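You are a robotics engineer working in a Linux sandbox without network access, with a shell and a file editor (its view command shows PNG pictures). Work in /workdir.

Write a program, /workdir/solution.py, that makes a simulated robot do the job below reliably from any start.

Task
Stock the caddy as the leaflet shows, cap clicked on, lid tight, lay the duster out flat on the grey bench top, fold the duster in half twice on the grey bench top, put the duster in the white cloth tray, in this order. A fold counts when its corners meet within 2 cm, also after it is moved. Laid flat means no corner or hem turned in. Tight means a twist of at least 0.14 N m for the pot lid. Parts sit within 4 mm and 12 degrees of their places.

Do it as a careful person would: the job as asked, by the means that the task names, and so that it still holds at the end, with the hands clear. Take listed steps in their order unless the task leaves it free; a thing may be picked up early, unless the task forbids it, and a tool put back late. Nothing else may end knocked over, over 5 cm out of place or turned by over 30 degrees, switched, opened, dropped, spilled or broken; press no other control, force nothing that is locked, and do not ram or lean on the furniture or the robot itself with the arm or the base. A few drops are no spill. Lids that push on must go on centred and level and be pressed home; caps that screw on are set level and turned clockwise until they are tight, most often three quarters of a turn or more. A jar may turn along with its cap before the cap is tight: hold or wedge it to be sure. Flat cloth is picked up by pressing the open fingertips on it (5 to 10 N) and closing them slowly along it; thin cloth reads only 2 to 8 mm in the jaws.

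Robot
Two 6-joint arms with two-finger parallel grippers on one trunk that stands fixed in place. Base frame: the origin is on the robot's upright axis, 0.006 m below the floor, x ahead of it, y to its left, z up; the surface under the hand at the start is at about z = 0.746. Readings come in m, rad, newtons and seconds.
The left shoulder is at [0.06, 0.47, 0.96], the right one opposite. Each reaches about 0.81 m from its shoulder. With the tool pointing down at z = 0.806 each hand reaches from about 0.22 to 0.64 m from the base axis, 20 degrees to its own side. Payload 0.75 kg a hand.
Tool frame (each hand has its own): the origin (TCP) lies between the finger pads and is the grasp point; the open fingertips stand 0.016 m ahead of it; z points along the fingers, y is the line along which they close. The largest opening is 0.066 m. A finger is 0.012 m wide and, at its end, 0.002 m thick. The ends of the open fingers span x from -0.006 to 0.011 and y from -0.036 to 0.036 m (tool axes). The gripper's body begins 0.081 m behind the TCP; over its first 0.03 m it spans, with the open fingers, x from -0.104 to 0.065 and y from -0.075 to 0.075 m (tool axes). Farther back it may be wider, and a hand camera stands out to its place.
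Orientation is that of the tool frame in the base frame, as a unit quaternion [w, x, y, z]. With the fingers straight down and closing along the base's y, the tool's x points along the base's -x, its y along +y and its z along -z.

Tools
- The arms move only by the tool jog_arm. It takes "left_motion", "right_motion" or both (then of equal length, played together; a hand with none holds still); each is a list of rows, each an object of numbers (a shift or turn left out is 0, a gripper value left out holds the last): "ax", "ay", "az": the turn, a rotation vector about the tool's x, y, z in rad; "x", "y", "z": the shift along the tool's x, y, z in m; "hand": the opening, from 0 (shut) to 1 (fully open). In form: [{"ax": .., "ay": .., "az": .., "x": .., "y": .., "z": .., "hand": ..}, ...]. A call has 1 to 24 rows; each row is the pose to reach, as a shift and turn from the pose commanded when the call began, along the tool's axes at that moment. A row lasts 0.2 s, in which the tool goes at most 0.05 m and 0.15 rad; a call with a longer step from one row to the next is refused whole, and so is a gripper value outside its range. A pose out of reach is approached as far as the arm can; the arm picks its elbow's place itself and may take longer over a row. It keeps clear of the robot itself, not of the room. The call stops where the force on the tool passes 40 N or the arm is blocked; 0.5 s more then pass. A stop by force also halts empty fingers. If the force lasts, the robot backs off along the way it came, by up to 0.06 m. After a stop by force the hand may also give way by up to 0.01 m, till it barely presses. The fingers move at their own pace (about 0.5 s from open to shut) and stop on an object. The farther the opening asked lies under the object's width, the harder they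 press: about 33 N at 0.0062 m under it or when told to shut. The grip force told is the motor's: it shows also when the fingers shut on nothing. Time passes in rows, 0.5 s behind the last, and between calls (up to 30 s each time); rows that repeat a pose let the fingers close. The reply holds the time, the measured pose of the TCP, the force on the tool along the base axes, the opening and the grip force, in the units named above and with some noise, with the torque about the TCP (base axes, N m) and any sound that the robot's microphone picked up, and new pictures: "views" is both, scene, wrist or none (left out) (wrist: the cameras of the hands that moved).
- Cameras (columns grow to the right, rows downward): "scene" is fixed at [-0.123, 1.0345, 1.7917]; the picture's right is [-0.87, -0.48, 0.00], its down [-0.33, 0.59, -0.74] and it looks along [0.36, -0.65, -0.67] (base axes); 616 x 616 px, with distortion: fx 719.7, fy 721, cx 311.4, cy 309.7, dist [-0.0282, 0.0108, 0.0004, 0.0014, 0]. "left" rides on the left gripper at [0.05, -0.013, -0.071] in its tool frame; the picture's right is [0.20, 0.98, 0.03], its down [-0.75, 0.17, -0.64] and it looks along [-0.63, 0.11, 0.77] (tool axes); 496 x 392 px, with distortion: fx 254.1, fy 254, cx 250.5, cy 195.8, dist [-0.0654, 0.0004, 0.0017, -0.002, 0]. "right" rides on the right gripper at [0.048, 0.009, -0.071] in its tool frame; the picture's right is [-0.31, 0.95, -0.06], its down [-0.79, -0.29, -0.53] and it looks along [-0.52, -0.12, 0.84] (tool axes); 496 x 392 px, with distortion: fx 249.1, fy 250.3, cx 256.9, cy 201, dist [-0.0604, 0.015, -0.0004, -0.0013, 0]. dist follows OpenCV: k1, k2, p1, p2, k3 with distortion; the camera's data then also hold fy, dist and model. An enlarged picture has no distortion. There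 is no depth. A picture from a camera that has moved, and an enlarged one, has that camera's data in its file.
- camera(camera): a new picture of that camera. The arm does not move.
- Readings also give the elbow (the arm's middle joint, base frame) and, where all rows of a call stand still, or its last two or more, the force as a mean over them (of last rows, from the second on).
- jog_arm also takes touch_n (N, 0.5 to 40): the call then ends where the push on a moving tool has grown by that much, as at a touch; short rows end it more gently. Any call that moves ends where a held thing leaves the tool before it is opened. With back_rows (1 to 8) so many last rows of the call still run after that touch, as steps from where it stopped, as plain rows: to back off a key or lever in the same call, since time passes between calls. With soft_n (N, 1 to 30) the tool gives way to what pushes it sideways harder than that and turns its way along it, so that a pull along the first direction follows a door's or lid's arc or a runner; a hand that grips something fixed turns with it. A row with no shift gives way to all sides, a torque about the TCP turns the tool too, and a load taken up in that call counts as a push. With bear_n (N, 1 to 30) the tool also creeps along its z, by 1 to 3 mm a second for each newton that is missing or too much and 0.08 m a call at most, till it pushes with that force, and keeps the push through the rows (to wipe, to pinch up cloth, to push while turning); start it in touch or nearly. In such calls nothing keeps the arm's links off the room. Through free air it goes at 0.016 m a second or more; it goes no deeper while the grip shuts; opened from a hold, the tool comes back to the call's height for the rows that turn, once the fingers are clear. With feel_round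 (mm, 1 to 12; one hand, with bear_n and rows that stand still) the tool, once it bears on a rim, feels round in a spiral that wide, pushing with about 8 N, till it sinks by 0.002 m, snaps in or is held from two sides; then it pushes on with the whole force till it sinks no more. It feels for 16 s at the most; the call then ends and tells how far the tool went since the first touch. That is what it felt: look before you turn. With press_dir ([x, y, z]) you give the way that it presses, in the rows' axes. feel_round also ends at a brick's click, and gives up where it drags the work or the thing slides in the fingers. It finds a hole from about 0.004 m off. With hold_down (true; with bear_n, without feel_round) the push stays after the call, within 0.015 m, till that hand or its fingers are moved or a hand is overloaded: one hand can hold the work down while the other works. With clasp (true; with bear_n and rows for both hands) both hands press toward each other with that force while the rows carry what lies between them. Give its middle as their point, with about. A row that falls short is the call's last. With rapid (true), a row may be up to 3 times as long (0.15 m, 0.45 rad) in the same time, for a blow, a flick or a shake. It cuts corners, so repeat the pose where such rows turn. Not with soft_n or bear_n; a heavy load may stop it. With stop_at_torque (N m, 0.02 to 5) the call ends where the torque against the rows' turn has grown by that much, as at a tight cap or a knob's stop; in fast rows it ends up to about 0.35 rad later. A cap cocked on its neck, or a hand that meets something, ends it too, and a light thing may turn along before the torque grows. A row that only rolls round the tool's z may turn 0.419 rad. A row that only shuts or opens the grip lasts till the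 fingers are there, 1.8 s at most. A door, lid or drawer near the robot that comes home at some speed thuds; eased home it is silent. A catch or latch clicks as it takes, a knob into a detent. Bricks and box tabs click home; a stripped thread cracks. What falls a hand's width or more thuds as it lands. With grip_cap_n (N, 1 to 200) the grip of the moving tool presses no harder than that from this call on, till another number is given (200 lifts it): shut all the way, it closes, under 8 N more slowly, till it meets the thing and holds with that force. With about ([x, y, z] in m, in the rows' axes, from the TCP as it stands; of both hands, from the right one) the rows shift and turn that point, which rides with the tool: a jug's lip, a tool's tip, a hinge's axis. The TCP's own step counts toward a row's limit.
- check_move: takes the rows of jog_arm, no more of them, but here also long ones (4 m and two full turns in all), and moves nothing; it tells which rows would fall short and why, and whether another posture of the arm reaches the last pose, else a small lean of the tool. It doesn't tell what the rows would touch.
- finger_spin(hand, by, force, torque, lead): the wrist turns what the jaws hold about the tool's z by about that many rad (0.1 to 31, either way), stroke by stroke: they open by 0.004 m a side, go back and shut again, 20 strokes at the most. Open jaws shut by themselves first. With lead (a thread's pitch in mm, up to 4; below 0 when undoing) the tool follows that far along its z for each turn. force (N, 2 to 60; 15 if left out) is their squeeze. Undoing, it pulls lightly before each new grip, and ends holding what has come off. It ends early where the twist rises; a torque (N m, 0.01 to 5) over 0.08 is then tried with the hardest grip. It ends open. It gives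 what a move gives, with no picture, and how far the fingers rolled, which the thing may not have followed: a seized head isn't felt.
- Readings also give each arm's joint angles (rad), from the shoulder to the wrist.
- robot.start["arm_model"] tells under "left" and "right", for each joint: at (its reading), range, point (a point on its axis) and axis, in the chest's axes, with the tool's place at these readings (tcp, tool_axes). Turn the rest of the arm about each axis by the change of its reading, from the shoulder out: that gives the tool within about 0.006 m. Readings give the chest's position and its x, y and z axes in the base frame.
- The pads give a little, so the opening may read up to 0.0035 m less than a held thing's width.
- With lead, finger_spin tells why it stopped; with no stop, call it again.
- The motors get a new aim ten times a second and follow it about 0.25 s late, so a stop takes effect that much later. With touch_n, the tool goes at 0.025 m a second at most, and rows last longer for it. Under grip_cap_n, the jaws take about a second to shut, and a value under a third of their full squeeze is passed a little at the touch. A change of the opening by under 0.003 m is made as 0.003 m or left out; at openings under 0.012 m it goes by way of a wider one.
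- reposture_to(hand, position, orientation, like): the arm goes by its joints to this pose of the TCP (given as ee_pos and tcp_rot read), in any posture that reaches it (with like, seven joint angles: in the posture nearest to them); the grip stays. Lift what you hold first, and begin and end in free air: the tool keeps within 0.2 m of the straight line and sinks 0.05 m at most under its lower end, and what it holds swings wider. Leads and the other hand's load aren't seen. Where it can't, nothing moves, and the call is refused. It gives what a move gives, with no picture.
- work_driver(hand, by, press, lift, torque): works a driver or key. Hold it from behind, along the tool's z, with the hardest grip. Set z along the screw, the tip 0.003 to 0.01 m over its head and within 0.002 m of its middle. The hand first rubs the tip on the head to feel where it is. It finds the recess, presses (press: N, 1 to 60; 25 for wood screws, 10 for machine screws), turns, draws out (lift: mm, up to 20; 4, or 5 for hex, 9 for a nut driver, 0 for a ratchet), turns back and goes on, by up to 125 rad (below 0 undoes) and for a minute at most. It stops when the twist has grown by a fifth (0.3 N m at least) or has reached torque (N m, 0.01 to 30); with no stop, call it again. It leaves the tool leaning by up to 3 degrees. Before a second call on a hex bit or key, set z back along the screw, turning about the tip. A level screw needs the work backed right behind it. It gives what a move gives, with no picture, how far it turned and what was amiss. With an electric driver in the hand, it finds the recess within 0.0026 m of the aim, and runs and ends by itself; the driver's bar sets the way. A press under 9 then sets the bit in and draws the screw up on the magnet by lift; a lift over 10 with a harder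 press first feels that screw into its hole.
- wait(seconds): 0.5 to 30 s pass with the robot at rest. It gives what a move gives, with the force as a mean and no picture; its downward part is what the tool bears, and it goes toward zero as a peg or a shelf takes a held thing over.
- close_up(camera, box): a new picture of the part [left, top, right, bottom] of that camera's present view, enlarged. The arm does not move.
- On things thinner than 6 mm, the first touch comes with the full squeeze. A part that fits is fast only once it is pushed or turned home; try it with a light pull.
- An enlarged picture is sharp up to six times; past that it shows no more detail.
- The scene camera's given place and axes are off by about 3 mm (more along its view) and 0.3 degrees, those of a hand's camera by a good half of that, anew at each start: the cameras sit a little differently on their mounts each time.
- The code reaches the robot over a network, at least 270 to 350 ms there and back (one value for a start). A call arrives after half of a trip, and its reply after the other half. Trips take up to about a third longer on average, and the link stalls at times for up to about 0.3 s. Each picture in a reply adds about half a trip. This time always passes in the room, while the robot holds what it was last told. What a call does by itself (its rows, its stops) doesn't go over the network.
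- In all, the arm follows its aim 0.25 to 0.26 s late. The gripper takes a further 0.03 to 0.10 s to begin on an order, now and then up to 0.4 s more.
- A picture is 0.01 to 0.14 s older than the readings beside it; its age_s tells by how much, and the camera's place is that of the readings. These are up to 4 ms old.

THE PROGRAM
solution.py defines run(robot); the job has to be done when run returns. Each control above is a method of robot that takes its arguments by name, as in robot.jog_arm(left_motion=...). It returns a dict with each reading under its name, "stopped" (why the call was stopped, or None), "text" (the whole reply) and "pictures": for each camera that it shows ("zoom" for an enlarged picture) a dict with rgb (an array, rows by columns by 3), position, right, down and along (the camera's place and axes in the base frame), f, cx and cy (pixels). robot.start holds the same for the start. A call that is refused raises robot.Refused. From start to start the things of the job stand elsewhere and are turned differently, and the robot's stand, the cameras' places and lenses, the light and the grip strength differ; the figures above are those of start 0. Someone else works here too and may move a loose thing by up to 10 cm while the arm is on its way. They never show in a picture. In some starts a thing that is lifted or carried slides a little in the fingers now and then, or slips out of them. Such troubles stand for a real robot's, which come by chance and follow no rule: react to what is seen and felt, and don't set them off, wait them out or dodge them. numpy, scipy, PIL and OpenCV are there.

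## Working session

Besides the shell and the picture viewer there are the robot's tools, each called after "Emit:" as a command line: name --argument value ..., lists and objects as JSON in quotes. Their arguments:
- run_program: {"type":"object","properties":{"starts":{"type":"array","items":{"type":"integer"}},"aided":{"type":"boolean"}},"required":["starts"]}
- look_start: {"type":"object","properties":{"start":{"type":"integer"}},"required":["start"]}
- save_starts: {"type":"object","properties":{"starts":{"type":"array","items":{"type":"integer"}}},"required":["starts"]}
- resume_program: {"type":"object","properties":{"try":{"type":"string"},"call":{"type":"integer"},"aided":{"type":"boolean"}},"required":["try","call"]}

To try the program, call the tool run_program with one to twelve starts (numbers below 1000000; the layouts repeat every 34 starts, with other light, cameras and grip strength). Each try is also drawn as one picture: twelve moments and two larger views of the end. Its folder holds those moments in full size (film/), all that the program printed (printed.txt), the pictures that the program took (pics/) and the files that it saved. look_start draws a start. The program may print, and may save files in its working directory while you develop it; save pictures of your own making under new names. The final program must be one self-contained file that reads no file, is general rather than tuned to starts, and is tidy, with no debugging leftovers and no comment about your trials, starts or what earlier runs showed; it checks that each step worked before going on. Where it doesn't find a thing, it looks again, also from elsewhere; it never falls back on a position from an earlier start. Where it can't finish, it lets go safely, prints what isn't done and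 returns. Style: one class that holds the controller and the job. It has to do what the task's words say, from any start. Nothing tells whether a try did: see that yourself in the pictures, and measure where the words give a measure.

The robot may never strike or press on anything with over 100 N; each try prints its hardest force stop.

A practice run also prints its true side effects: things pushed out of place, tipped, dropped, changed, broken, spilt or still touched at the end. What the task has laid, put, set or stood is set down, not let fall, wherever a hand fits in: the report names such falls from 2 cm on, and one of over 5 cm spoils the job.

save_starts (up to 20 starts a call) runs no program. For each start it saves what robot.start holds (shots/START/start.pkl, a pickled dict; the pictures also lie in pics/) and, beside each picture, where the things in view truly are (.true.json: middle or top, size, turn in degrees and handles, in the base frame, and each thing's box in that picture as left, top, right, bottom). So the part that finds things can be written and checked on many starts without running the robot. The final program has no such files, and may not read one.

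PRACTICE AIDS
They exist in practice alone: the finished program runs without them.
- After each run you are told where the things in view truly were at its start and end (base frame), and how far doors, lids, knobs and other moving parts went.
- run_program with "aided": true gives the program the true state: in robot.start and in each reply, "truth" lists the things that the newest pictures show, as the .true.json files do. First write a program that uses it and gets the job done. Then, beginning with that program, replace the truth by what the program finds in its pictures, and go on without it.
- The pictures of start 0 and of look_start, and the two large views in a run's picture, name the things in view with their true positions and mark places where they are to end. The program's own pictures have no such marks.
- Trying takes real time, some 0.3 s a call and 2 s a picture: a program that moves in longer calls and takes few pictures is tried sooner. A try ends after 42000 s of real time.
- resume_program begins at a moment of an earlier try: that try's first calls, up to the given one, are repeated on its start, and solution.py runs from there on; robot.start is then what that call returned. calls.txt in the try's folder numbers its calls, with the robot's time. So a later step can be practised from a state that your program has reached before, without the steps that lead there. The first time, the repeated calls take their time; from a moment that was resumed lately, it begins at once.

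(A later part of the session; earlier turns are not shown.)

```bash
cd /workdir && cut -c1-200 runs/019_start1/notes.txt | head -90; tail -3 runs/019_start1/calls.txt | cut -c1-200
```

```text
[125 206.9] confirm cap left 0.996 0.775 [358.39 -16.94 748.71] -0.0 ('vs truth', [0.4, -0.9, -0.5], 99.0, 0)
[127 209.3] confirm cap left 0.9973 0.8125 [358.52 -16.77 748.71] 0.0 ('vs truth', [0.5, -0.7, -0.5], 99.0, 0)
[129 213.2] pick cap [-0.71  1.19 -1.9 ] lean 0.0
[130 215.0] closed left cap 0.0337
[135 223.8] load cap caddy [0.21] [-0.23 -0.02  0.  ] polish 0.4961 [ 2.49 -0.39 -0.83]
[135 223.8]    fit [0.76 0.72] [ 1.95 -0.46 -0.59] [ 0.19 -3.38 -0.  ] ('vs truth', [0.2, -0.2, -1.3], 132.0, 0)
[137 227.9] over [ 0.35 -1.83  3.31]
[138 229.8] down [ 1.07  0.66 -3.84] [ 1.8 -1.1  2.4]
[139 231.3] sink [2.16 0.09 0.34] [ 3.4 -1.4  8.5]
[140 233.8]    >> jog_arm None | heard: snap
[142 237.0] MARK cap real 32 cpu 1
[144 242.4] confirm lid left 1.0 0.9882 [ 386.43 -123.69  748.71] 0.0 ('vs truth', [0.5, -0.6, -0.8], 28.0, 0)
[146 244.5] confirm lid left 1.0 1.0 [ 386.38 -124.2   748.71] -0.0 ('vs truth', [0.5, -1.1, -0.8], 28.0, 0)
[148 248.2] pick lid [ 1.07 -0.68  2.09] lean 0.5
[149 250.0] closed left lid 0.0458
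[154 257.1] load lid caddy [0.32] [-0.07  0.45  0.  ] polish 0.5101 [-0.11  0.19  0.25]
[154 257.1]    fit [0.85 0.49] [-0.45 -0.09  0.79] [0.31 0.21 0.  ] ('vs truth', [-0.4, -0.2, -0.5], 116.0, 0)
[156 261.4] over [-0.07 -1.13  4.68]
[157 263.2] down [-0.11  0.1  -4.04] [-2.2  1.5  5.2]
[158 264.8] sink [ 1.23 -0.36  3.85] [-7.2  5.8  8.2]
[160 269.4] sink [ 1.73 -1.24  3.43] [ 0.2 -1.4 13. ]
[162 274.1] sink [ 1.81 -1.51  3.25] [-2.6 -0.6 10.6]
[164 278.7] sink [ 1.59 -1.15  3.07] [ 2.4 -3.2 10.6]
[166 283.3] sink [ 1.53 -0.98  3.1 ] [-2.8  1.8  5. ]
[169 289.3] MARK lid real 90 cpu 2
[169 289.3] stroke 20 0.0
[174 304.4] turned [ 8.4 -4.8  2.7] [0.09, 0.1, 0.05] 0.0458 [ 0.14  2.77 -2.31] [-4.01 -1.26 10.45 -0.48 -6.25  6.19]
[178 307.0] [(6.0, 0, [0.53, 0.153, 0.806]), (85.0, 0, [0.53, 0.153, 0.779]), (-91.0, 0, [0.514, 0.212, 0.761])]
[183 323.4] turned [ 8.7 -6.   3.6] [0.06, 0.18, 0.02] 0.0455 [-1.31 -2.13  0.69] [  3.98  -8.16  13.58   1.18 -13.17   7.19]
[187 326.0] [(-103.0, 0, [0.53, 0.155, 0.805]), (82.0, 0, [0.53, 0.155, 0.779]), (-91.0, 0, [0.514, 0.212, 0.761])]
[192 342.9] turned [ 1.6 -1.9  5. ] [-0.19, -0.02, 0.04] 0.0458 [ 1.19 -0.21  0.47] [-0.73  2.15 -5.81 -0.38  0.79  4.19]
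[196 345.5] [(148.0, 0, [0.53, 0.154, 0.805]), (77.0, 0, [0.53, 0.154, 0.779]), (-91.0, 0, [0.514, 0.212, 0.761])]
[201 362.1] turned [ 7.8 -6.   3.3] [0.12, 0.09, 0.02] 0.0459 [-0.47  0.72 -0.68] [-0.48 -4.59 11.34 -0.29 -8.19  0.19]
[205 364.6] [(39.0, 0, [0.529, 0.154, 0.804]), (27.0, 0, [0.529, 0.154, 0.779]), (-91.0, 0, [0.514, 0.212, 0.761])]
[210 381.2] turned [ 4.3 -3.4 10.4] [-0.08, 0.11, 0.12] 0.0454 [-0.09 -1.08  1.06] [ 2.25 -0.74 -2.19 -1.73  0.84 11.19]
[214 383.8] [(-70.0, 0, [0.53, 0.154, 0.803]), (15.0, 0, [0.53, 0.154, 0.779]), (-91.0, 0, [0.514, 0.212, 0.761])]
[219 400.2] turned [ 6.9 -4.7 13.9] [0.09, 0.08, 0.13] 0.0459 [-0.71 -0.52  0.3 ] [ 0.94 -2.23  3.32  1.51 -1.39 12.19]
[223 402.8] [(-178.0, 0, [0.53, 0.155, 0.803]), (-87.0, 0, [0.53, 0.155, 0.779]), (-91.0, 0, [0.514, 0.212, 0.761])]
[225 410.6] MARK tight real 210 cpu 3
[229 416.6] bar brush 0.5041 ('vs truth', [3.2, -0.6, -2.4], -106.0, 90)
[229 416.6] bar rod 0.6156 ('vs truth', [2.2, -0.8, -3.5], 78.0, 90)
[229 416.6] bar stone 0.6476 ('vs truth', [1.4, -2.2, -2.7], 76.0, 99)
[231 429.5] sight brush 0.7237 ('vs truth', [1.7, -1.8, -1.2], -106.0, 90)
[234 434.9] pick brush [-1.05  0.26 -0.34] lean 0.0355
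[235 436.2] closed right brush 0.0127
[241 451.3] meet 0.6151 [ 1.69 -1.13  0.58] [-0.54 -2.29  0.16] ('vs truth', [0.7, 0.0, 0.1], 80.0, 61)
[245 458.8] closed left brush 0.0127
[248 464.9] MARK has_brush real 264 cpu 11
[252 469.8] load brush caddy [0.27] [ 0.22 -0.26  0.  ] polish 0.3955 [ 0.91 -0.9  -1.11]
[252 469.8]    fit [0.6  0.49] [ 0.59 -0.71 -1.71] [-0.55  0.02  3.44] ('vs truth', [-0.6, -0.3, -0.8], 43.0, 1)
[254 474.1] over [-0.64 -0.37  3.26]
[255 476.0] down [ 1.05 -1.03 -2.21] [1.4 0.3 1.1]
[256 477.6] sink [-0.04  0.38 11.12] [-0.5  0.   1. ]
[257 479.3] sink [-0.33 -1.71  1.59] [ 2.1 -1.   0.7]
[259 482.5] MARK brush real 280 cpu 11
[261 485.2] sight rod 0.7001 ('vs truth', [1.8, -1.3, -2.8], 76.0, 90)
[264 490.7] pick rod [0.25 0.65 2.47] lean 0.0444
[265 492.0] closed right rod 0.0127
[270 501.8] meet 0.4657 [-0.84 -0.5   1.05] [-0.16 -0.35 31.5 ] ('vs truth', [0.0, -0.8, -1.5], 79.0, 116)
[274 510.1] closed left rod 0.0113
[277 516.2] MARK has_rod real 314 cpu 13
[281 523.7] load rod caddy [0.41] [ 0.11 -0.24  0.  ] polish 0.4439 [1.04 0.18 1.31]
[281 523.7]    fit [0.39 0.7 ] [0.18 0.27 0.73] [ 0.13 -0.36 -1.34] ('vs truth', [-0.7, -0.7, -0.5], -7.0, 179)
[283 528.2] over [-0.05 -0.87  3.51]
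[284 530.1] down [-0.21  1.14 -5.16] [-1.9  0.4 -0.1]
[285 531.8] sink [-0.36  0.06  8.16] [1.5 0.1 0.3]
[286 533.4] sink [-0.53 -0.23  0.22] [-0.5 -0.1  5.4]
[288 536.6] MARK rod real 336 cpu 14
[290 539.7] sight stone 0.7209 ('vs truth', [2.7, -1.7, -3.0], 76.0, 99)
[293 545.2] pick stone [ 1.45  0.66 -0.16] lean 0.0834
[294 546.5] closed right stone 0.0109
[299 557.1] meet 0.7478 [-3.11  0.64  1.48] [ 0.69  2.04 -0.91] ('vs truth', [0.1, -0.6, -0.8], 34.0, 127)
[303 564.5] closed left stone 0.0109
[306 571.1] MARK has_stone real 370 cpu 16
[310 575.9] load stone caddy [0.31] [0.02 0.16 0.  ] polish 0.5756 [0.71 0.02 0.98]
[310 575.9]    fit [0.92 0.82] [0.38 0.03 1.19] [ 0.08 -0.58  4.61] ('vs truth', [-0.2, -0.1, 0.3], -2.0, 180)
[312 580.1] over [ 0.48 -0.06  4.38]
[313 582.0] down [-0.84 -0.41 -3.66] [ 0.2 -0.4  1.9]
[314 583.7] sink [-0.37  0.96  9.88] [-0.7  0.3  2.1]
[315 585.5] sink [-0.68  0.71  1.02] [ 2.5 -1.6  9.4]
[317 588.6] MARK stone real 388 cpu 16
315 585.5 s jog_arm
316 586.8 s jog_arm
317 588.6 s jog_arm
```

```bash
cd /workdir && cut -c1-230 runs/022_start1/notes.txt | grep -v "^\[.*\] \[(" ; python3 tmp/mont.py tmp/a.png 3 500 shots/26/pics/000_scene.png shots/9/pics/000_scene.png shots/3/pics/000_scene.png
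```

```text
[231 420.9] wedged 1 0.12 0.2 [ 6.1 -4.3  2.9] [0.27, 0.19, -0.01] 0.0455 32.9
[232 424.9] turned [-5.7  2.9  3.2] [0.05, 0.02, 0.06] 0.0455 [ 0.   -0.01 -0.74]
[235 427.6] REL -91.0 [3.41 3.32 6.79]
[240 437.3] wedged 1 0.17 0.2 [ 5.8 -4.3  1.5] [0.38, 0.2, 0.03] 0.0456 32.7
[241 442.6] turned [-9.8  4.7  2. ] [0.0, -0.06, 0.08] 0.0456 [-0.01  0.   -0.75]
[244 444.4] REL -97.0 [4.84 3.52 5.26]
[249 454.7] wedged 1 -0.17 0.2 [-4.6  4.1  0.6] [-0.37, -0.15, -0.04] 0.0461 33.8
[250 457.3]    >> jog_arm stopped in row 7 (left hand): the torque grew by the amount asked; the commanded pose is now the measured one | stopped in row 7 (left hand): the torque grew by the amount asked; the commanded pose is now
[250 457.3] turned [-8.8  5.3 -1.5] [-0.13, -0.16, -0.02] 0.0461 [ 0.   -0.   -0.21]
[253 459.1] REL -98.0 [ 1.91 -6.63  9.34]
[258 467.9] wedged 1 0.22 0.2 [ 7.3 -4.6  0. ] [0.51, 0.18, 0.05] 0.0454 32.6
[259 470.0]    >> jog_arm stopped in row 4 (left hand): the torque grew by the amount asked; the commanded pose is now the measured one | stopped in row 4 (left hand): the torque grew by the amount asked; the commanded pose is now
[259 470.0] turned [ 2.1 -0.1  2.6] [0.26, 0.18, -0.08] 0.0454 [ 0.    0.01 -0.11]
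[262 471.9] REL -103.0 [-3.15  5.73  6.36]
[267 480.9] wedged 1 0.28 0.25 [ 7.8 -6.2 -0.8] [0.7, 0.13, -0.09] 0.0454 32.9
[268 485.0] turned [-10.3   4.2   3.7] [0.3, -0.13, 0.33] 0.0456 [-0.    0.02 -0.7 ]
[271 487.7] REL -105.0 [2.05 4.46 6.75]
[278 504.0] wedged 1 0.2 0.25 [ 5.4 -5.1 -0.7] [0.45, 0.03, -0.01] 0.0456 33.4
[279 507.8]    >> jog_arm stopped in row 11 (left hand): the torque grew by the amount asked; the commanded pose is now the measured one | stopped in row 11 (left hand): the torque grew by the amount asked; the commanded pose is n
[279 507.8] turned [-0.5 -0.2  2.5] [0.37, 0.21, 0.03] 0.0455 [-0.01  0.   -0.42]
[282 509.6] REL -104.0 [0.8  4.32 5.25]
[287 518.9] wedged 1 -0.2 0.25 [-5.1  5.6  2.2] [-0.51, -0.01, 0.01] 0.0455 32.9
[288 523.0] turned [ 3.2 -4.  -0.2] [-0.08, 0.06, 0.3] 0.0455 [-0.02 -0.01 -0.72]
[291 525.2] REL -105.0 [-0.29 -8.12  4.92]
[298 539.3] wedged 1 0.34 0.5 [ 4.2 -3.1  7.3] [1.71, 0.22, -0.09] 0.0456 33.4
[299 543.4] turned [-10.4   3.7   4.6] [0.13, 0.01, 0.45] 0.0456 [-0.    0.03 -0.69]
[302 546.0] REL -104.0 [0.05 1.72 8.97]
```

View /workdir/tmp/a.png

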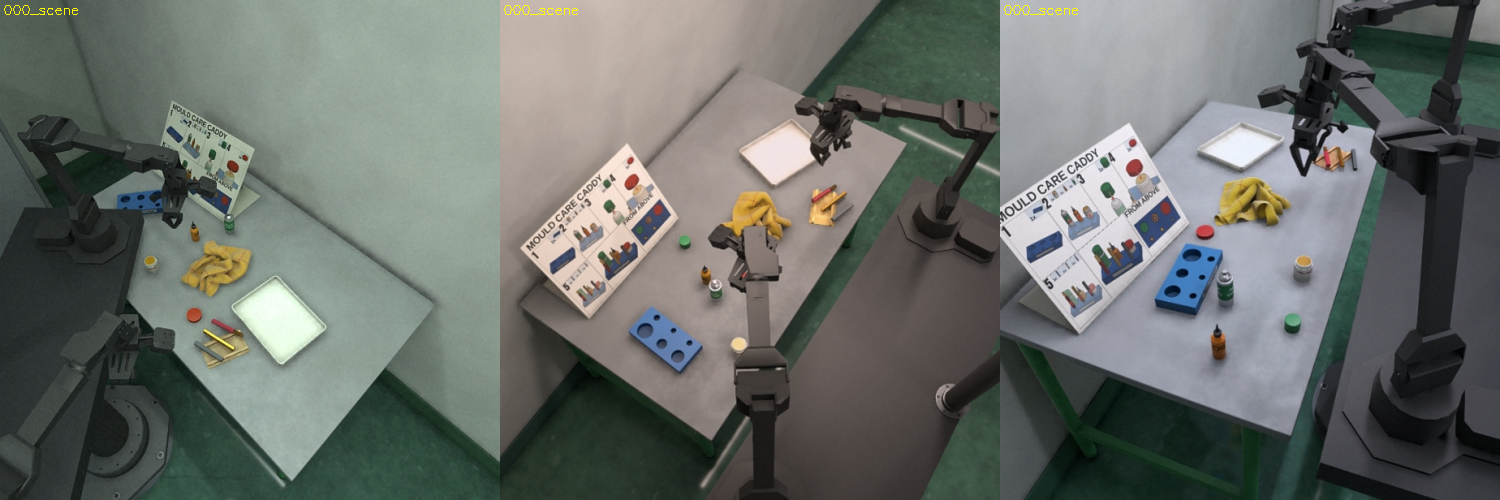

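```bash
cd /workdir && python3 build.py - && cat > tmp/f2.py <<'EOF'
import sys;sys.path.insert(0,'/workdir')
from dev.util import *
import time
ims=[]
def bench_outline(eye): 
    return frame_outline(box_corners((*BENCH_SIZE,0)),"grey")
for i in range(34):
    st=pickle.load(open(f'shots/{i}/start.pkl','rb'))
    T={x['name']:x for x in json.load(open(f'shots/{i}/pics/000_scene.true.json'))['things']}
    class Rb: start=st
    j=Job(Rb);lv=T['grey bench top']['top'][2];j.level=lv
    v=make_view(st['pictures']['scene'],j.scene_frame,j.grey['scene']);j.balance('scene',v,np.array([.45,.1,lv]));v=make_view(st['pictures']['scene'],j.scene_frame,j.grey['scene'])
    b=T['grey bench top'];B=pose(about_z(np.radians(b['yaw'])),b['top'])
    s=f"{i:2d} chest {np.degrees(bearing(np.array(st['chest axes'][0]))):.1f} bench {b['top'][:2]} {b['yaw']}"
    for n in ('leaflet','cloth tray','tool rest','duster','care caddy'):
        if n in T: p=carry(inverse(B),T[n]['centre']);s+=f" | {n[:5]} {p[0]:.2f} {p[1]:.2f} {T[n].get('yaw',b['yaw'])-b['yaw']:.0f}"
    print(s)
EOF
python3 tmp/f2.py
```

```text
 0 chest -0.0 bench [0.581, -0.058] -87.0 | cloth 0.30 0.07 -27 | tool  0.31 -0.18 -4 | duste 0.03 -0.06 0 | care  -0.40 -0.21 -18Traceback (most recent call last):
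  File "/workdir/tmp/f2.py", line 11, in <module>
    j=Job(Rb);lv=T['grey bench top']['top'][2];j.level=lv
                 ~^^^^^^^^^^^^^^^^^^
KeyError: 'grey bench top'
```

```bash
cd /workdir && cat > tmp/f2.py <<'EOF'
import sys;sys.path.insert(0,'/workdir')
from dev.util import *
def shot(i):
    st=pickle.load(open(f'shots/{i}/start.pkl','rb'));T={}
    for c in ('left','right','scene'): T.update({x['name']:x for x in json.load(open(f'shots/{i}/pics/000_{c}.true.json'))['things']})
    class Rb: start=st
    j=Job(Rb);lv=T['care caddy']['foot_top_z'][0];j.level=lv
    v=make_view(st['pictures']['scene'],j.scene_frame,j.grey['scene']);j.balance('scene',v,np.array([.45,.1,lv]));v=make_view(st['pictures']['scene'],j.scene_frame,j.grey['scene'])
    return st,T,j,v
if __name__=='__main__':
  for i in range(34):
    st,T,j,v=shot(i);b=T.get('grey bench top')
    s=f"{i:2d} chest {np.degrees(bearing(np.array(st['chest axes'][0]))):.1f} cam {v['eye']}"
    if b:
      B=pose(about_z(np.radians(b['yaw'])),b['top']);s+=f" bench {b['top'][:2]} {b['yaw']}"
      for n in ('leaflet','cloth tray','tool rest','duster','care caddy'):
        if n in T: p=carry(inverse(B),T[n]['centre']);s+=f" | {n[:5]} {p[0]:.2f} {p[1]:.2f} {T[n].get('yaw',b['yaw'])-b['yaw']:.0f}"
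    print(s)
EOF
python3 tmp/f2.py
```

```text
 0 chest -0.0 cam [-0.12  1.03  1.79] bench [0.581, -0.058] -87.0 | cloth 0.30 0.07 -27 | tool  0.31 -0.18 -4 | duste 0.03 -0.06 0 | care  -0.40 -0.21 -18
 1 chest -0.0 cam [-0.06  0.76  2.06]
 2 chest 0.0 cam [-0.49 -1.21  2.17] bench [0.556, -0.123] -91.0 | cloth 0.24 0.00 -17 | tool  0.27 -0.25 -25 | duste 0.00 -0.10 0 | care  -0.25 -0.02 164
 3 chest 0.0 cam [0.19 0.89 1.52]
 4 chest 0.0 cam [0.16 0.86 1.63] bench [0.583, -0.006] -87.0 | tool  0.35 -0.25 -54 | duste 0.00 -0.08 0 | care  -0.36 -0.14 -11
 5 chest -0.0 cam [0.1  0.69 2.15] bench [0.573, -0.142] -96.0 | tool  0.29 -0.21 -37 | duste 0.04 -0.11 0 | care  -0.40 -0.03 -3
 6 chest 0.0 cam [-0.3   1.25  2.  ] bench [0.605, -0.113] -89.0 | cloth 0.34 0.01 -24 | tool  0.22 -0.20 -5 | duste 0.02 -0.07 0 | care  -0.45 -0.06 24
 7 chest 0.0 cam [0.13 0.52 1.81] bench [0.61, -0.132] -90.0 | tool  0.29 -0.21 21 | duste -0.00 -0.05 0 | care  -0.28 -0.09 -44
 8 chest 0.0 cam [0.09 0.11 2.02] bench [0.566, -0.018] -83.0 | duste 0.01 -0.09 0 | care  -0.32 -0.02 11
 9 chest 0.0 cam [0.04 0.56 2.17] bench [0.616, -0.187] -89.0 | cloth 0.31 -0.01 -19 | tool  0.19 -0.24 -67 | duste 0.04 -0.09 0 | care  -0.45 -0.09 85
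10 chest 0.0 cam [ 0.18 -1.05  1.52] bench [0.57, -0.095] -85.0 | cloth 0.26 0.03 13 | tool  0.19 -0.21 21 | duste 0.03 -0.07 0 | care  -0.34 -0.00 6
11 chest 0.0 cam [-0.03  1.16  2.33] bench [0.553, -0.052] -96.0 | cloth 0.38 -0.02 -21 | tool  0.23 -0.21 39 | duste -0.01 -0.13 0 | care  -0.34 -0.03 10
12 chest 0.0 cam [0.2  0.93 1.58] bench [0.583, -0.016] -89.0 | tool  0.29 -0.24 31 | duste 0.01 -0.11 0 | care  -0.32 -0.08 144
13 chest -0.0 cam [0.16 0.97 1.54] bench [0.563, 0.019] -92.0 | leafl -0.32 0.20 3 | cloth 0.29 -0.02 15 | tool  0.31 -0.22 10 | duste 0.05 -0.05 0 | care  -0.33 -0.02 153
14 chest 0.0 cam [0.03 1.02 1.84] bench [0.6, -0.11] -89.0 | cloth 0.26 0.02 -26 | tool  0.30 -0.24 54 | duste -0.00 -0.10 0 | care  -0.38 -0.01 -8
15 chest 0.0 cam [-0.01  0.55  1.81] bench [0.622, -0.092] -91.0 | cloth 0.33 0.02 -44 | tool  0.33 -0.23 30 | duste 0.04 -0.06 0 | care  -0.35 0.01 -12
16 chest 0.0 cam [0.17 0.91 1.49] bench [0.604, -0.064] -93.0 | tool  0.30 -0.20 -1 | duste 0.02 -0.08 0 | care  -0.33 -0.01 8
17 chest 0.0 cam [0.16 0.91 1.51] bench [0.559, -0.054] -87.0 | cloth 0.33 0.03 -8 | tool  0.39 -0.24 -50 | duste 0.04 -0.05 0 | care  -0.48 -0.09 -89
18 chest 0.0 cam [0.03 1.28 2.21] bench [0.625, -0.054] -97.0 | tool  0.23 -0.20 15 | duste 0.06 -0.06 0 | care  -0.32 0.01 -15
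19 chest 0.0 cam [0.09 0.65 1.81] bench [0.595, -0.015] -87.0 | tool  0.35 -0.22 -60 | duste -0.03 -0.04 0 | care  -0.31 0.00 16
20 chest 0.0 cam [0.08 0.74 2.15] bench [0.593, -0.059] -94.0 | cloth 0.28 -0.04 -4 | tool  0.30 -0.24 0 | duste -0.05 -0.06 0 | care  -0.26 -0.06 -29
21 chest 0.0 cam [ 0.18 -1.14  1.31] bench [0.576, -0.066] -85.0 | tool  0.19 -0.21 21 | duste 0.03 -0.09 0 | care  -0.45 0.02 -13
22 chest 0.0 cam [-0.32  1.43  1.85] bench [0.573, -0.041] -88.0 | cloth 0.24 0.07 -32 | tool  0.28 -0.25 -56 | duste 0.04 -0.05 0 | care  -0.35 -0.06 181
23 chest 0.0 cam [ 0.12 -0.93  1.61] bench [0.601, -0.057] -84.0 | tool  0.26 -0.26 -54 | duste 0.05 -0.07 0 | care  -0.30 -0.02 -21
24 chest -0.0 cam [0.17 0.81 2.1 ] bench [0.595, -0.101] -95.0 | tool  0.33 -0.19 -30 | duste 0.01 -0.09 0 | care  -0.33 -0.08 29
25 chest 0.0 cam [ 0.04 -1.26  1.76] bench [0.595, -0.076] -84.0 | duste -0.01 -0.10 0 | care  -0.33 -0.04 10
26 chest 0.0 cam [ 0.57 -0.3   1.86]
27 chest 0.0 cam [0.17 0.92 1.5 ] bench [0.59, -0.047] -92.0 | cloth 0.29 0.02 9 | tool  0.25 -0.20 8 | duste 0.01 -0.09 0 | care  -0.41 -0.00 181
28 chest 0.0 cam [0.02 0.82 2.06] bench [0.581, -0.076] -91.0 | leafl -0.26 0.16 -3 | cloth 0.30 0.03 -7 | tool  0.27 -0.23 -7 | duste 0.07 -0.07 0 | care  -0.31 -0.07 -24
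29 chest 0.0 cam [-0.01  0.64  1.79] bench [0.567, 0.013] -93.0 | cloth 0.38 0.00 -31 | tool  0.19 -0.22 -1 | duste 0.03 -0.07 0 | care  -0.45 -0.09 170
30 chest -0.0 cam [-0.09 -0.9   2.07] bench [0.613, -0.119] -93.0 | tool  0.31 -0.23 13 | duste 0.05 -0.04 0 | care  -0.34 -0.13 158
31 chest -0.0 cam [-0.04  0.82  2.01] bench [0.625, -0.055] -95.0 | tool  0.23 -0.23 23 | duste 0.03 -0.10 0 | care  -0.24 -0.03 40
32 chest 0.0 cam [-0.24  1.3   1.95] bench [0.596, -0.145] -90.0 | cloth 0.33 0.02 -22 | tool  0.20 -0.23 -3 | duste 0.05 -0.06 0 | care  -0.30 -0.03 -10
33 chest 0.0 cam [0.   1.26 2.13] bench [0.546, -0.164] -95.0 | cloth 0.30 0.07 -15 | tool  0.35 -0.25 8 | duste 0.04 -0.07 0 | care  -0.31 -0.13 -4
```

```bash
cd /workdir && python3 - <<'EOF'
import sys;sys.path.insert(0,'tmp')
from f2 import *
st,T,j,v=shot(26)
for k in st:
    if k not in('pictures','arm_model','text'): print(k,st[k])
for n,t in T.items(): print({k:v for k,v in t.items() if k!='box'})
print(st['arm_model']['right'])
st,T,j,v=shot(0);print(st['arm_model']['right'])
EOF
python3 tmp/mont.py tmp/a.png 3 616 shots/26/pics/000_scene.png shots/26/pics/000_left.png shots/26/pics/000_right.png
```

```text
stopped None
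time 0.0
left_ee_pos [0.3554, 0.4158, 1.0234]
left_tcp_rot [-0.007, 0.001, 1.0, 0.002]
left_wrist_force [0.0, 0.3, 0.8]
left_moment [-0.02, -0.01, -0.02]
left_grip_width 0.066
left_grasp_force 0.1
left_joint angles [0.182, -0.175, 0.0, 1.888, 0.0, 1.443, 0.18]
left_elbow [0.066, 0.469, 1.266]
right_ee_pos [0.2862, 0.0248, 0.9554]
right_tcp_rot [-0.003, -0.002, 1.0, -0.008]
right_wrist_force [0.3, 0.2, 0.0]
right_moment [0.01, 0.02, -0.01]
right_grip_width 0.066
right_grasp_force 0.0
right_joint angles [1.141, 0.752, 0.0, 0.763, 0.0, 1.646, 1.136]
right_elbow [0.1632, -0.244, 1.1379]
chest position [-0.0, 0.0, 0.9599]
chest axes [[1.0, 0.0, 0.0], [0.0, 1.0, 0.0], [0.0, 0.0, 1.0]]
{'name': 'care caddy', 'centre': [0.148, 0.706, 0.753], 'size': [0.19, 0.096, 0.03], 'yaw': 11.0, 'tilt': 0, 'foot_top_z': [0.738, 0.768]}
{'name': 'spray can', 'centre': [0.488, 0.589, 0.788], 'size': [0.035, 0.035, 0.101], 'yaw': -93.0, 'tilt': 0, 'foot_top_z': [0.738, 0.839]}
{'name': 'grease pot', 'centre': [0.233, 0.418, 0.764], 'size': [0.044, 0.044, 0.052], 'yaw': 137.0, 'tilt': 0, 'foot_top_z': [0.738, 0.79]}
{'name': 'oil bottle', 'centre': [0.367, 0.55, 0.788], 'size': [0.028, 0.028, 0.1], 'yaw': 168.0, 'tilt': 0, 'foot_top_z': [0.738, 0.838]}
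{'name': 'wire brush', 'centre': [0.501, 0.202, 0.753], 'size': [0.014, 0.014, 0.112], 'yaw': -64.0, 'tilt': 81, 'foot_top_z': [0.737, 0.769]}
{'name': 'brass rod', 'centre': [0.478, 0.162, 0.756], 'size': [0.012, 0.014, 0.11], 'yaw': 114.0, 'tilt': 90, 'foot_top_z': [0.749, 0.762]}
{'name': 'polishing stone', 'centre': [0.45, 0.126, 0.756], 'size': [0.012, 0.012, 0.1], 'yaw': -26.0, 'tilt': 90, 'foot_top_z': [0.75, 0.762]}
{'name': 'pot lid', 'centre': [0.394, 0.246, 0.744], 'size': [0.047, 0.047, 0.012], 'yaw': -98.0, 'tilt': 0, 'foot_top_z': [0.738, 0.75]}
{'name': 'duster', 'centre': [0.457, 0.423, 0.754], 'corners': [[0.569, 0.487, 0.738], [0.404, 0.539, 0.738], [0.337, 0.375, 0.75], [0.44, 0.315, 0.74]], 'top_z': 0.789, 'own_corners': [[0.348, 0.38, 0.738], [0.44, 0.315, 0.74], [0.496, 0.483, 0.738], [0.404, 0.539, 0.738]], 'lies_open': 0.32}
{'name': 'white cloth tray', 'top': [0.656, 0.24, 0.742], 'size': [0.234, 0.184], 'yaw': -50.0}
{'name': 'tool rest', 'centre': [0.495, 0.142, 0.744], 'size': [0.08, 0.13, 0.012], 'yaw': -64.0, 'tilt': 0, 'foot_top_z': [0.738, 0.75]}
{'name': 'cloth tray', 'centre': [0.656, 0.24, 0.75], 'size': [0.24, 0.19, 0.025], 'yaw': -50.0, 'tilt': 0, 'foot_top_z': [0.738, 0.763]}
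{'at': [1.14179, 0.75206, 0.0, 0.76271, 0.00087, 1.64515, 1.13673], 'range': [[-3.05433, 3.05433], [-1.81514, 1.22173], [0.0, 0.0], [0.03491, 3.10669], [-3.05433, 3.05433], [-1.8326, 2.19911], [-3.05433, 3.05433]], 'point': [[0.06, -0.47, -0.048], [0.06, -0.47, 0.0], [0.06, -0.47, 0.0], [0.1633, -0.2441, 0.1784], [0.2464, -0.0625, 0.1896], [0.2879, 0.0283, 0.1952], [0.2871, 0.0266, 0.0904]], 'axis': [[0.0, 0.0, 1.0], [-0.9094, 0.416, 0.0], [0.0, 0.0, 0.0], [-0.9094, 0.416, 0.0], [0.4153, 0.908, 0.0559], [-0.9094, 0.4159, 0.0009], [-0.0085, -0.0165, -0.9998]], 'slides': [False, False, False, False, False, False, False], 'tcp': [0.2863, 0.025, -0.0046], 'tool_axes': [[-1.0, -0.0043, 0.0077], [-0.0044, 0.9999, -0.0164], [-0.0077, -0.0164, -0.9998]]}
{'at': [0.72326, 0.17802, 0.0, 1.42, 0.00192, 1.5619, 0.7189], 'range': [[-3.05433, 3.05433], [-1.81514, 1.22173], [0.0, 0.0], [0.03491, 3.10669], [-3.05433, 3.05433], [-1.8326, 2.19911], [-3.05433, 3.05433]], 'point': [[0.06, -0.47, -0.048], [0.06, -0.47, 0.0], [0.06, -0.47, 0.0], [0.1438, -0.396, 0.2847], [0.2936, -0.2637, 0.2792], [0.3686, -0.1975, 0.2765], [0.367, -0.1987, 0.1718]], 'axis': [[0.0, 0.0, 1.0], [-0.6619, 0.7496, 0.0], [0.0, 0.0, 0.0], [-0.6619, 0.7496, 0.0], [0.7493, 0.6616, -0.0273], [-0.6618, 0.7497, 0.002], [-0.0152, -0.0107, -0.9998]], 'slides': [False, False, False, False, False, False, False], 'tcp': [0.3656, -0.1997, 0.0768], 'tool_axes': [[-0.9999, -0.0036, 0.0144], [-0.0037, 0.9999, -0.0107], [-0.0144, -0.0107, -0.9998]]}
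```

View /workdir/tmp/a.png

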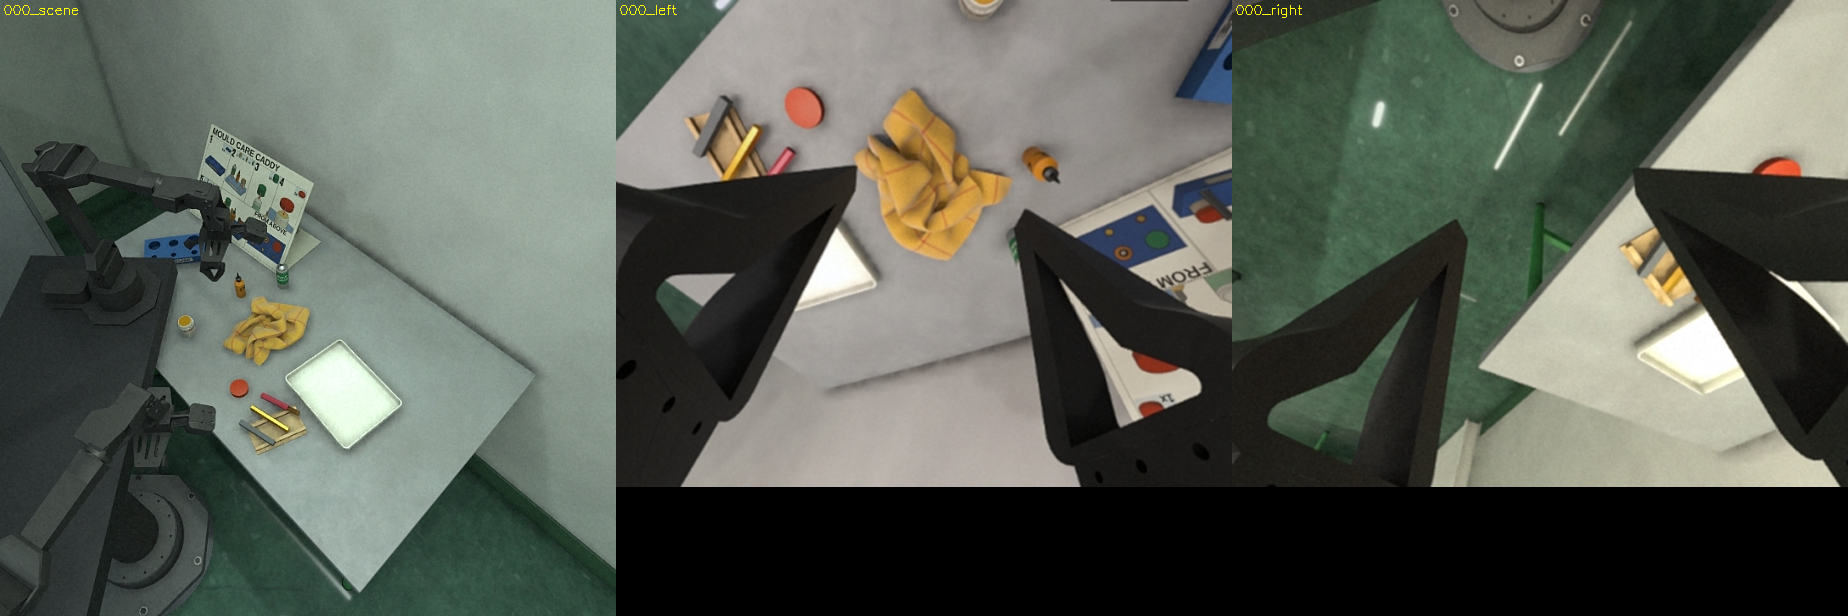

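```bash
cd /workdir && cat > tmp/f3.py <<'EOF'
import sys;sys.path.insert(0,'/workdir/tmp')
from f2 import *
import time
def bench_pattern(x, y):
    out = outside_box(x, y, BENCH_SIZE)
    return np.where(out < 0, 1.0 * (out > -0.06), -1.0 * (out < 0.04) * (y < 0.2))
ims=[]
for i in range(34):
    st,T,j,v=shot(i);b=T.get('grey bench top');t0=time.time()
    grid = level_grid(np.array([0.55, 0.0, j.level]), 1.1, 0.01);px=project(v,grid)
    bright=np.maximum(tint(v,'grey'),ramp(v['hsv'][...,2],.7,.9))
    chart=(sample(bright.astype(np.float32),px)-.5)*in_picture(v,px,6)
    allowed=(np.abs(grid[...,0]-.55)<.25)&(np.abs(grid[...,1])<.6)
    s,F=match_pattern(chart,grid,bench_pattern,.75,np.arange(-2.5,-.6,.025),allowed)[0]
    o=frame_outline(box_corners((*BENCH_SIZE,0)),'grey')
    G,sh,_=fit_pose([v],lambda e:o,F,[0,0,.03,.02,.02,0],(.02,.012,.008))
    r=f"{i:2d} {s:.2f} {F[:2,3]} {np.degrees(bearing(F[:,0])):.0f} t{time.time()-t0:.1f}"
    if b:
        B=pose(about_z(np.radians(b['yaw'])),b['top'])
        for X in F,G: E=inverse(B)@X;r+=f" err {(E[:2,3]*1000).round()} {np.degrees(bearing(E[:,0])):.1f}"
    print(r,sh)
EOF
python3 tmp/f3.py
```

```text
 0 0.51 [ 0.57 -0.05] -87 t0.3 err [ -9. -11.] -0.4 err [-11. -11.] -0.4 [0.44]
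 1 0.50 [ 0.6  -0.09] -89 t0.3 [0.44]
 2 0.49 [ 0.56 -0.13] -90 t0.3 err [7. 4.] 0.8 err [ 1. 10.] 1.1 [0.36]
 3 0.55 [ 0.57 -0.07] -90 t0.3 [0.47]
 4 0.43 [0.57 0.  ] -87 t0.3 err [ -7. -13.] -0.4 err [-11. -10.] 0.2 [0.4]
 5 0.52 [ 0.56 -0.14] -96 t0.3 err [ -1. -13.] 0.0 err [ -6. -12.] 0.1 [0.43]
 6 0.51 [ 0.59 -0.11] -89 t0.3 err [ -3. -15.] 0.2 err [ -2. -14.] 0.1 [0.48]
 7 0.51 [ 0.6  -0.12] -89 t0.3 err [-12. -10.] 1.2 err [-12.  -5.] 0.3 [0.42]
 8 0.50 [ 0.56 -0.02] -83 t0.3 err [ 1. -6.] -0.1 err [ 8. -7.] -0.4 [0.33]
 9 0.54 [ 0.61 -0.18] -89 t0.3 err [-7. -6.] 0.2 err [-12. -11.] 0.2 [0.49]
10 0.56 [ 0.57 -0.1 ] -86 t0.3 err [ 5. -0.] -0.9 err [-0. -4.] -0.5 [0.54]
11 0.50 [ 0.56 -0.06] -95 t0.3 err [7. 8.] 1.5 err [ 1. -1.] 0.4 [0.36]
12 0.53 [ 0.58 -0.02] -89 t0.3 err [ 4. -3.] 0.2 err [-1. -6.] -0.3 [0.5]
13 0.50 [0.55 0.03] -92 t0.3 err [-11. -13.] 0.3 err [-12. -10.] 0.0 [0.49]
14 0.54 [ 0.58 -0.11] -89 t0.3 err [ -0. -20.] 0.2 err [ -5. -19.] -0.3 [0.43]
15 0.55 [ 0.61 -0.08] -92 t0.3 err [-12. -12.] -0.7 err [-14.  -8.] -0.4 [0.45]
16 0.54 [ 0.6  -0.05] -93 t0.3 err [-14.  -5.] -0.1 err [-16.  -2.] -0.2 [0.46]
17 0.52 [ 0.55 -0.04] -87 t0.3 err [-14.  -8.] -0.4 err [-14.  -7.] 0.4 [0.5]
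18 0.52 [ 0.62 -0.05] -96 t0.3 err [-3. -5.] 1.0 err [-1. -6.] 0.5 [0.48]
19 0.55 [ 0.59 -0.01] -87 t0.3 err [-5. -5.] -0.4 err [-7. -7.] 0.1 [0.45]
20 0.53 [ 0.6  -0.05] -93 t0.3 err [-9.  6.] 0.9 err [-7.  5.] 0.5 [0.47]
21 0.53 [ 0.57 -0.08] -86 t0.3 err [13. -7.] -0.9 err [14. -4.] -0.3 [0.51]
22 0.47 [ 0.57 -0.03] -89 t0.3 err [-11.  -3.] -0.8 err [-12.   1.] -1.3 [0.35]
23 0.51 [ 0.59 -0.07] -83 t0.3 err [ 12. -12.] 0.9 err [  9. -12.] 0.5 [0.45]
24 0.56 [ 0.59 -0.1 ] -95 t0.3 err [-1. -5.] 0.5 err [-5. -3.] 0.0 [0.46]
25 0.53 [ 0.59 -0.1 ] -85 t0.3 err [23. -7.] -0.5 err [ 15. -11.] 0.3 [0.5]
26 0.44 [0.49 0.46] -44 t0.3 [0.3]
27 0.60 [ 0.58 -0.04] -92 t0.3 err [ -7. -10.] 0.3 err [ -6. -10.] 0.3 [0.49]
28 0.55 [ 0.57 -0.07] -92 t0.3 err [ -6. -11.] -0.7 err [ -9. -11.] -0.4 [0.43]
29 0.51 [0.56 0.03] -93 t0.3 err [-17.  -8.] -0.1 err [-17.  -9.] 0.2 [0.43]
30 0.56 [ 0.6  -0.12] -93 t0.3 err [  2. -13.] -0.1 err [  4. -14.] 0.4 [0.44]
31 0.54 [ 0.61 -0.05] -95 t0.3 err [ -4. -15.] 0.5 err [ -3. -12.] -0.3 [0.45]
32 0.50 [ 0.6  -0.14] -90 t0.3 err [-5.  4.] -0.2 err [-8.  6.] -0.0 [0.47]
33 0.48 [ 0.54 -0.16] -95 t0.3 err [-3. -6.] 0.5 err [-11.  -9.] -0.3 [0.36]
```

```bash
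cd /workdir && cat tmp/x5.py; cut -c1-220 runs/015_start18/notes.txt | head -70
```

```text
STATE='/workdir/runs/015_start1/state_122_row.pkl'
def setup(j):
    c=(j.tool('left')[:3,3]+j.tool('right')[:3,3])/2; c=np.array([c[0]+.15,c[1],j.level])
    for cam in j.wide: j.balance(cam,c)
    j.find_caddy(); j.survey(['leaflet','tray','rest','can','oil','pot','cap','lid'])
    j.adopt_truth([n for n in ['leaflet','tray','rest','can','oil','pot','cap','lid'] if n not in j.place])
    h='right';j.calibrate(h)
    for n,d,yaws in (('tray',.36,(0,)),('rest',.3,(0,1.2))):
        if n not in j.place: continue
        p=j.place[n][:3,3]
        for yw in yaws:
            j.travel(h,np.clip(j.posture(h,j.viewing_pose(h,p,pointing_down(bearing(p-SHOULDER[h])+yw,.1 if n=='tray' else .0),d)),JOINT_LOW,JOINT_HIGH));j.confirm(n,h,j.place[n],.04 if n=='tray' else .06)
    j.travel(h,j.resting_posture(h,away_from=j.caddy_corners()));j.calibrate('left')
    j.mark('cal')
def pick(j,h,n,leans=(0,.2,.35,.5,.65,.8,.95)):
    for k in range(2):
        o=[x for x in (j.best_hold(h,n,l) for l in leans) if x];seat=j.hole({'cap':'can','lid':'pot'}.get(n,n),{'cap':.084,'lid':.048}.get(n,.004))
        o=[(e+b[0],T) for e,T in o for b in [j.best_placing(h,(n,inverse(T)@j.place[n]),seat,('caddy',{'cap':'can','lid':'pot'}.get(n)))] if b]
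        e,T=max(o,key=lambda x:x[0]);w=2*RADIUS[n]+.016;up=HEIGHT[n]-GRIP_AT[n]+.035
        if k==0: j.travel(h,j.posture(h,shifted(T,up*UP)),w);s,F=j.confirm(n,h,j.place[n],.008);j.place[n]=F if s>.3 else j.place[n]
    j.slide(h,shifted(T,up*UP));j.slide(h,T,.015);j.settle(h,T,PADS,.001,3);j.note('before grip',(j.tool(h)-T)[:3,3]*1000,'lean',np.arccos(-T[2,2]))
    j.set_jaws(h,0);j.note('gripped',j.width(h),(j.tool(h)-T)[:3,3]*1000)
    g=inverse(j.tool(h))@j.place.pop(n);g[1,3]-=carry(g,GRIP_AT[n]*UP)[1];j.held[h]=(n,g);j.slide(h,shifted(T,.07*UP));return seat
def measure(j,h,around):
    n,g=j.held[h];F=j.tool(h)@g;pts=np.vstack([j.extent(n,F,.008),around+box_corners((.07,.07,0))])
    V=[j.look(h,pts),j.look('scene',pts)];F=j.tool(h)@g
    Cs=[fit_pose([v],caddy_outline,j.place['caddy'],[0,0,.03,.004,.004,0],(.004,.002,.001)) for v in V]
    for v,C in zip(V,Cs): j.note('  caddy in view',C[1],(carry(C[0]@inverse(j.place['caddy']),around)-around)*1000)
    for vs in ([V[0]],[V[1]],V):
        G,sh,_=fit_pose(vs,outline_of(n),F,[.03,.03,0,.002,.002,.002],(.003,.002,.001),GRIP_AT[n]*UP);j.note('  fit',sh,(G-F)[:3,3]*1000,np.degrees(G[:2,2]),np.degrees(F[:2,2]))
    for v,C in zip(V,Cs): j.draw(v,[outline_of(n),caddy_outline],[G,C[0]],'held_'+n)
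    j.note(j.miss(n,G));j.held[h]=(n,inverse(j.tool(h))@G);j.place['caddy']=Cs[1][0] if Cs[1][1][0]>.15 else j.place['caddy']
def foot(j,h): return carry(j.tool(h),j.held[h][1][:3,3])
def put_on(j,h,n,base,z0,z1):
    seat=j.hole(base,z0)
    T=j.best_placing(h,j.held[h],seat,('caddy',base))[1];j.travel(h,j.posture(h,shifted(T,.06*UP)));j.slide(h,shifted(T,(z1-z0+.012)*UP),.012)
    measure(j,h,j.hole(base,.03));seat=j.hole(base,z0);T=j.best_placing(h,j.held[h],seat,('caddy',base))[1]
    j.slide(h,shifted(T,(z1-z0+.003)*UP),.005);j.settle(h,shifted(T,(z1-z0+.003)*UP),j.held[h][1][:3,3],.0007,3);j.note('settled',(foot(j,h)-seat)*1000)
    return seat,T
def show(j,h,n,b):
    j.look('scene',j.caddy_corners(margin=.03)+.05*UP);j.look(h);j.note(j.true(n),j.true(b),j.true('caddy')['centre'])
def experiment(j):
    h='left';j.call('wait',seconds=.5)
    pick(j,h,'cap');seat,T=put_on(j,h,'cap','can',.087,.098);d=[float(x) for x in -j.tool(h)[2,:3]]
    for f in (5,12,20,30):
        j.play({h:[j.aim[h]]*10},bear_n=f,press_dir=d);j.note('borne',f,(foot(j,h)-seat)*1000,j.force(h),j.width(h));show(j,h,'cap','can')
    j.set_jaws(h,.05);j.place['cap']=pose(np.eye(3),seat);j.held[h]=None;j.slide(h,shifted(j.tool(h),.05*UP));show(j,h,'cap','can');j.mark('cap')
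    pick(j,h,'lid');seat,T=put_on(j,h,'lid','pot',.05,.06);d=[float(x) for x in -j.tool(h)[2,:3]]
    j.play({h:[j.aim[h]]*10},bear_n=4,press_dir=d);j.note('borne',(foot(j,h)-seat)*1000,j.force(h),j.width(h));show(j,h,'lid','pot')
    j.set_jaws(h,.058);j.held[h]=None;j.slide(h,shifted(j.tool(h),.06*UP));show(j,h,'lid','pot');j.mark('lidset')
[6 7.3] confirm leaflet scene 0.9615 0.8304 [774.9  267.39 731.24] -95.9167 
[7 7.3] confirm tray scene 0.7515 0.9953 [ 634.88 -379.33  731.24] 88.2863 ('vs truth', [-3.8, -0.0, 0.5], -92.0, 0)
[8 7.3] confirm rest scene 0.7974 0.5577 [ 396.37 -248.9   731.24] 98.0816 ('vs truth', [-4.7, 10.5, -0.0], -82.0, 0)
[9 7.3] confirm can scene 0.6017 0.4412 [612.8  128.73 731.24] -0.0 ('vs truth', [218.5, -148.9, 0.5], -112.0, 0)
[10 7.3] confirm can scene 0.7688 0.8333 [393.26 277.9  731.24] 0.0 ('vs truth', [-0.3, 1.3, 0.5], -112.0, 0)
[11 7.3] confirm oil scene 0.9093 0.9091 [426.65 114.91 731.24] 0.0 ('vs truth', [-0.7, 1.2, -0.0], -106.0, 0)
[12 7.3] confirm pot scene 1.0 1.0 [511.83 333.86 731.24] 0.0 ('vs truth', [0.6, 0.7, -0.0], -109.0, 0)
[13 7.3] confirm cap scene 0.9931 0.9875 [622.37 109.49 731.24] -0.0 ('vs truth', [-1.0, 0.8, 0.5], -90.0, 0)
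[14 7.3] confirm lid scene 1.0 1.0 [407.67 371.9  731.24] 0.0 ('vs truth', [0.6, 2.3, 0.2], -120.0, 0)
[16 20.1] calib right [0.99] [15.31  8.33  6.69]
[18 24.8] calib right [0.99] [-0.2   1.15  2.02]
[20 27.7] calib right [1.] [0.62 1.2  2.06]
[22 31.8] calib right [1.] [-1.02  0.88  0.41]
[24 34.9] calib right [0.99] [0.1  0.27 0.04]
[26 40.0] calib right [1.] [0.44 0.47 0.94]
[28 44.1] calib right [0.99] [-0.39 -0.43  0.13]
[28 44.1] calibrated right 7 [ 0.   -0.08 -0.51  0.65  1.43 -0.22] [-0.01  1.06 -0.2   0.2  -0.45  0.08 -0.18 -1.11  0.23  0.63 -0.08 -0.39  0.26  0.08  1.37  0.47 -1.35] 1.8509
[30 48.6] confirm tray right 0.6158 0.9159 [ 635.27 -379.86  731.24] 88.3356 ('vs truth', [-3.4, -0.6, 0.5], -92.0, 0)
[32 51.8] confirm rest right 0.8693 0.5288 [ 397.86 -257.22  731.24] 98.0564 ('vs truth', [-3.3, 2.2, -0.0], -82.0, 0)
[34 55.4] confirm rest right 0.9138 0.4904 [ 396.9  -259.03  731.24] 98.0306 ('vs truth', [-4.2, 0.4, -0.0], -82.0, 0)
[37 63.9] calib left [1.] [-5.46  3.64 -8.36]
[39 67.1] calib left [0.99] [-1.04  1.05 -1.01]
[41 70.0] calib left [0.99] [-0.24 -0.11 -0.47]
[43 74.7] calib left [0.99] [ 0.27 -0.85  0.93]
[45 79.8] calib left [0.99] [-0.22 -0.61 -0.32]
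[47 83.5] calib left [0.98] [0.08 0.11 0.08]
[49 86.3] calib left [0.98] [0.24 0.14 0.27]
[49 86.3] calibrated left 7 [ 0.   -0.32 -0.03  1.67 -0.2   3.09] [-0.37  1.14  0.42 -0.12 -0.13  0.05 -0.7  -0.07  0.58 -0.09  1.08 -0.35  0.79  0.52 -0.36 -1.04 -0.47] 0.8407
[49 86.3] MARK cal real 64 cpu 6
[51 91.2] confirm can left 0.7251 0.9062 [393.83 278.3  731.24] -0.0 ('vs truth', [0.3, 1.7, 0.5], -112.0, 0)
[55 98.0] before grip [ 0.75 -0.41 -0.35] lean 0.5
[56 99.8] gripped 0.0338 [ 1.33 -0.19  0.5 ]
[61 106.9]   caddy in view [0.32] [-0.24 -0.04 -0.  ]
[61 106.9]   caddy in view [0.63] [-0.16  0.09  0.  ]
[61 106.9]   fit [0.95] [ 1.85 -0.44  0.88] [-0.74 -0.27] [ 0.23 -0.23]
[61 106.9]   fit [0.39] [ 1.2  -1.29  0.99] [0.08 0.18] [ 0.23 -0.23]
[61 106.9]   fit [0.94 0.37] [ 1.65 -0.63  1.52] [-1.16 -0.14] [ 0.23 -0.23]
[61 106.9] ('vs truth', [-0.1, 0.0, 1.0], -130.0, 0)
[62 109.8] over [ 0.87 -1.    3.8 ]
[65 112.9] settled [ 0.79 -1.05  2.92]
[66 114.6] down [4.41 1.33 0.51] [-2.   0.3  5.9]
[67 124.3]    >> jog_arm stopped in row 3 (left hand): it sank and bears again, or is held from two sides; the commanded pose is now the measured one | the left tool went since the first touch: [0.0032, -0.0003, -0.0228]
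[67 124.3] felt [  7.51  -2.14 -22.22] [1.3 0.  5. ]
[69 124.3]   caddy in view [0.27] [ 0.55 -0.21 -0.  ]
[69 124.3]   caddy in view [0.39] [ 0.54 -0.25  0.  ]
[69 124.3]   fit [0.71] [-1.47  1.61 -0.3 ] [-0.27  0.9 ] [-0.93  2.28]
[69 124.3]   fit [0.29] [-2.34 -0.77 -0.35] [-0.08  2.55] [-0.93  2.28]
[69 124.3]   fit [0.92 0.28] [-5.87  2.12  2.18] [3.67 0.43] [-0.93  2.28]
[69 124.3] ('vs truth', [0.0, 0.2, 1.2], -134.0, 7)
[70 129.1] borne [  4.56  -0.45 -20.18] [-9.8  1.9  8.8]
[72 129.1]   caddy in view [0.28] [ 2.44 -0.22  0.  ]
[72 129.1]   caddy in view [0.38] [ 2.22 -0.4  -0.  ]
[72 129.1]   fit [0.89] [-1.11  0.36  0.2 ] [ 4.1  -0.13] [2.96 0.38]
[72 129.1]   fit [0.3] [-0.78 -0.09 -0.15] [3.38 0.49] [2.96 0.38]
[72 129.1]   fit [0.89 0.3 ] [-1.38  0.36  0.05] [ 4.45 -0.1 ] [2.96 0.38]
[72 129.1] ('vs truth', [-0.7, -0.3, 1.3], -135.0, 7)
[75 133.6] END can ('vs truth', [0.3, 0.0, -2.5], -136.0, 0) [0.738, 0.839] {'name': 'care caddy', 'centre': [0.679, 0.264, 0.746], 'size': [0.19, 0.096, 0.03], 'yaw': -112.0, 'tilt': 0, 'foot_top_z': [0.731, 0.761]}
[77 139.3] confirm oil left 0.48 0.4141 [426.33 115.38 731.24] 0.0 ('vs truth', [-1.0, 1.7, 0.0], -106.0, 0)
[79 144.0] before grip [0.06 0.89 0.79] lean 0.65
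[80 145.9] gripped 0.0264 [0.46 0.26 1.12]
[86 157.1]   caddy in view [0.46] [-0.42 -0.04 -0.  ]
[86 157.1]   caddy in view [0.67] [-0.58  0.49  0.  ]
[86 157.1]   fit [0.82] [ 0.97 -0.17 -0.03] [-0.67 -0.2 ] [-0.21 -0.08]
[86 157.1]   fit [0.56] [0.46 0.13 0.08] [-0.16 -0.02] [-0.21 -0.08]
[86 157.1]   fit [0.83 0.59] [ 0.9  -0.02 -0.17] [-0.4  -0.32] [-0.21 -0.08]
[86 157.1] ('vs truth', [-0.1, -0.1, 0.2], -13.0, 0)
[87 159.9] over [-0.55  1.07  2.53]
[90 163.4] settled [ 2.16 -1.24  6.  ]
[91 165.1] down [ 0.53  1.04 -5.79] [ 0.5 -0.1  1.9]
[92 168.8] borne [  2.76   0.69 -22.96] [-1.6  1.6  7.7]
```

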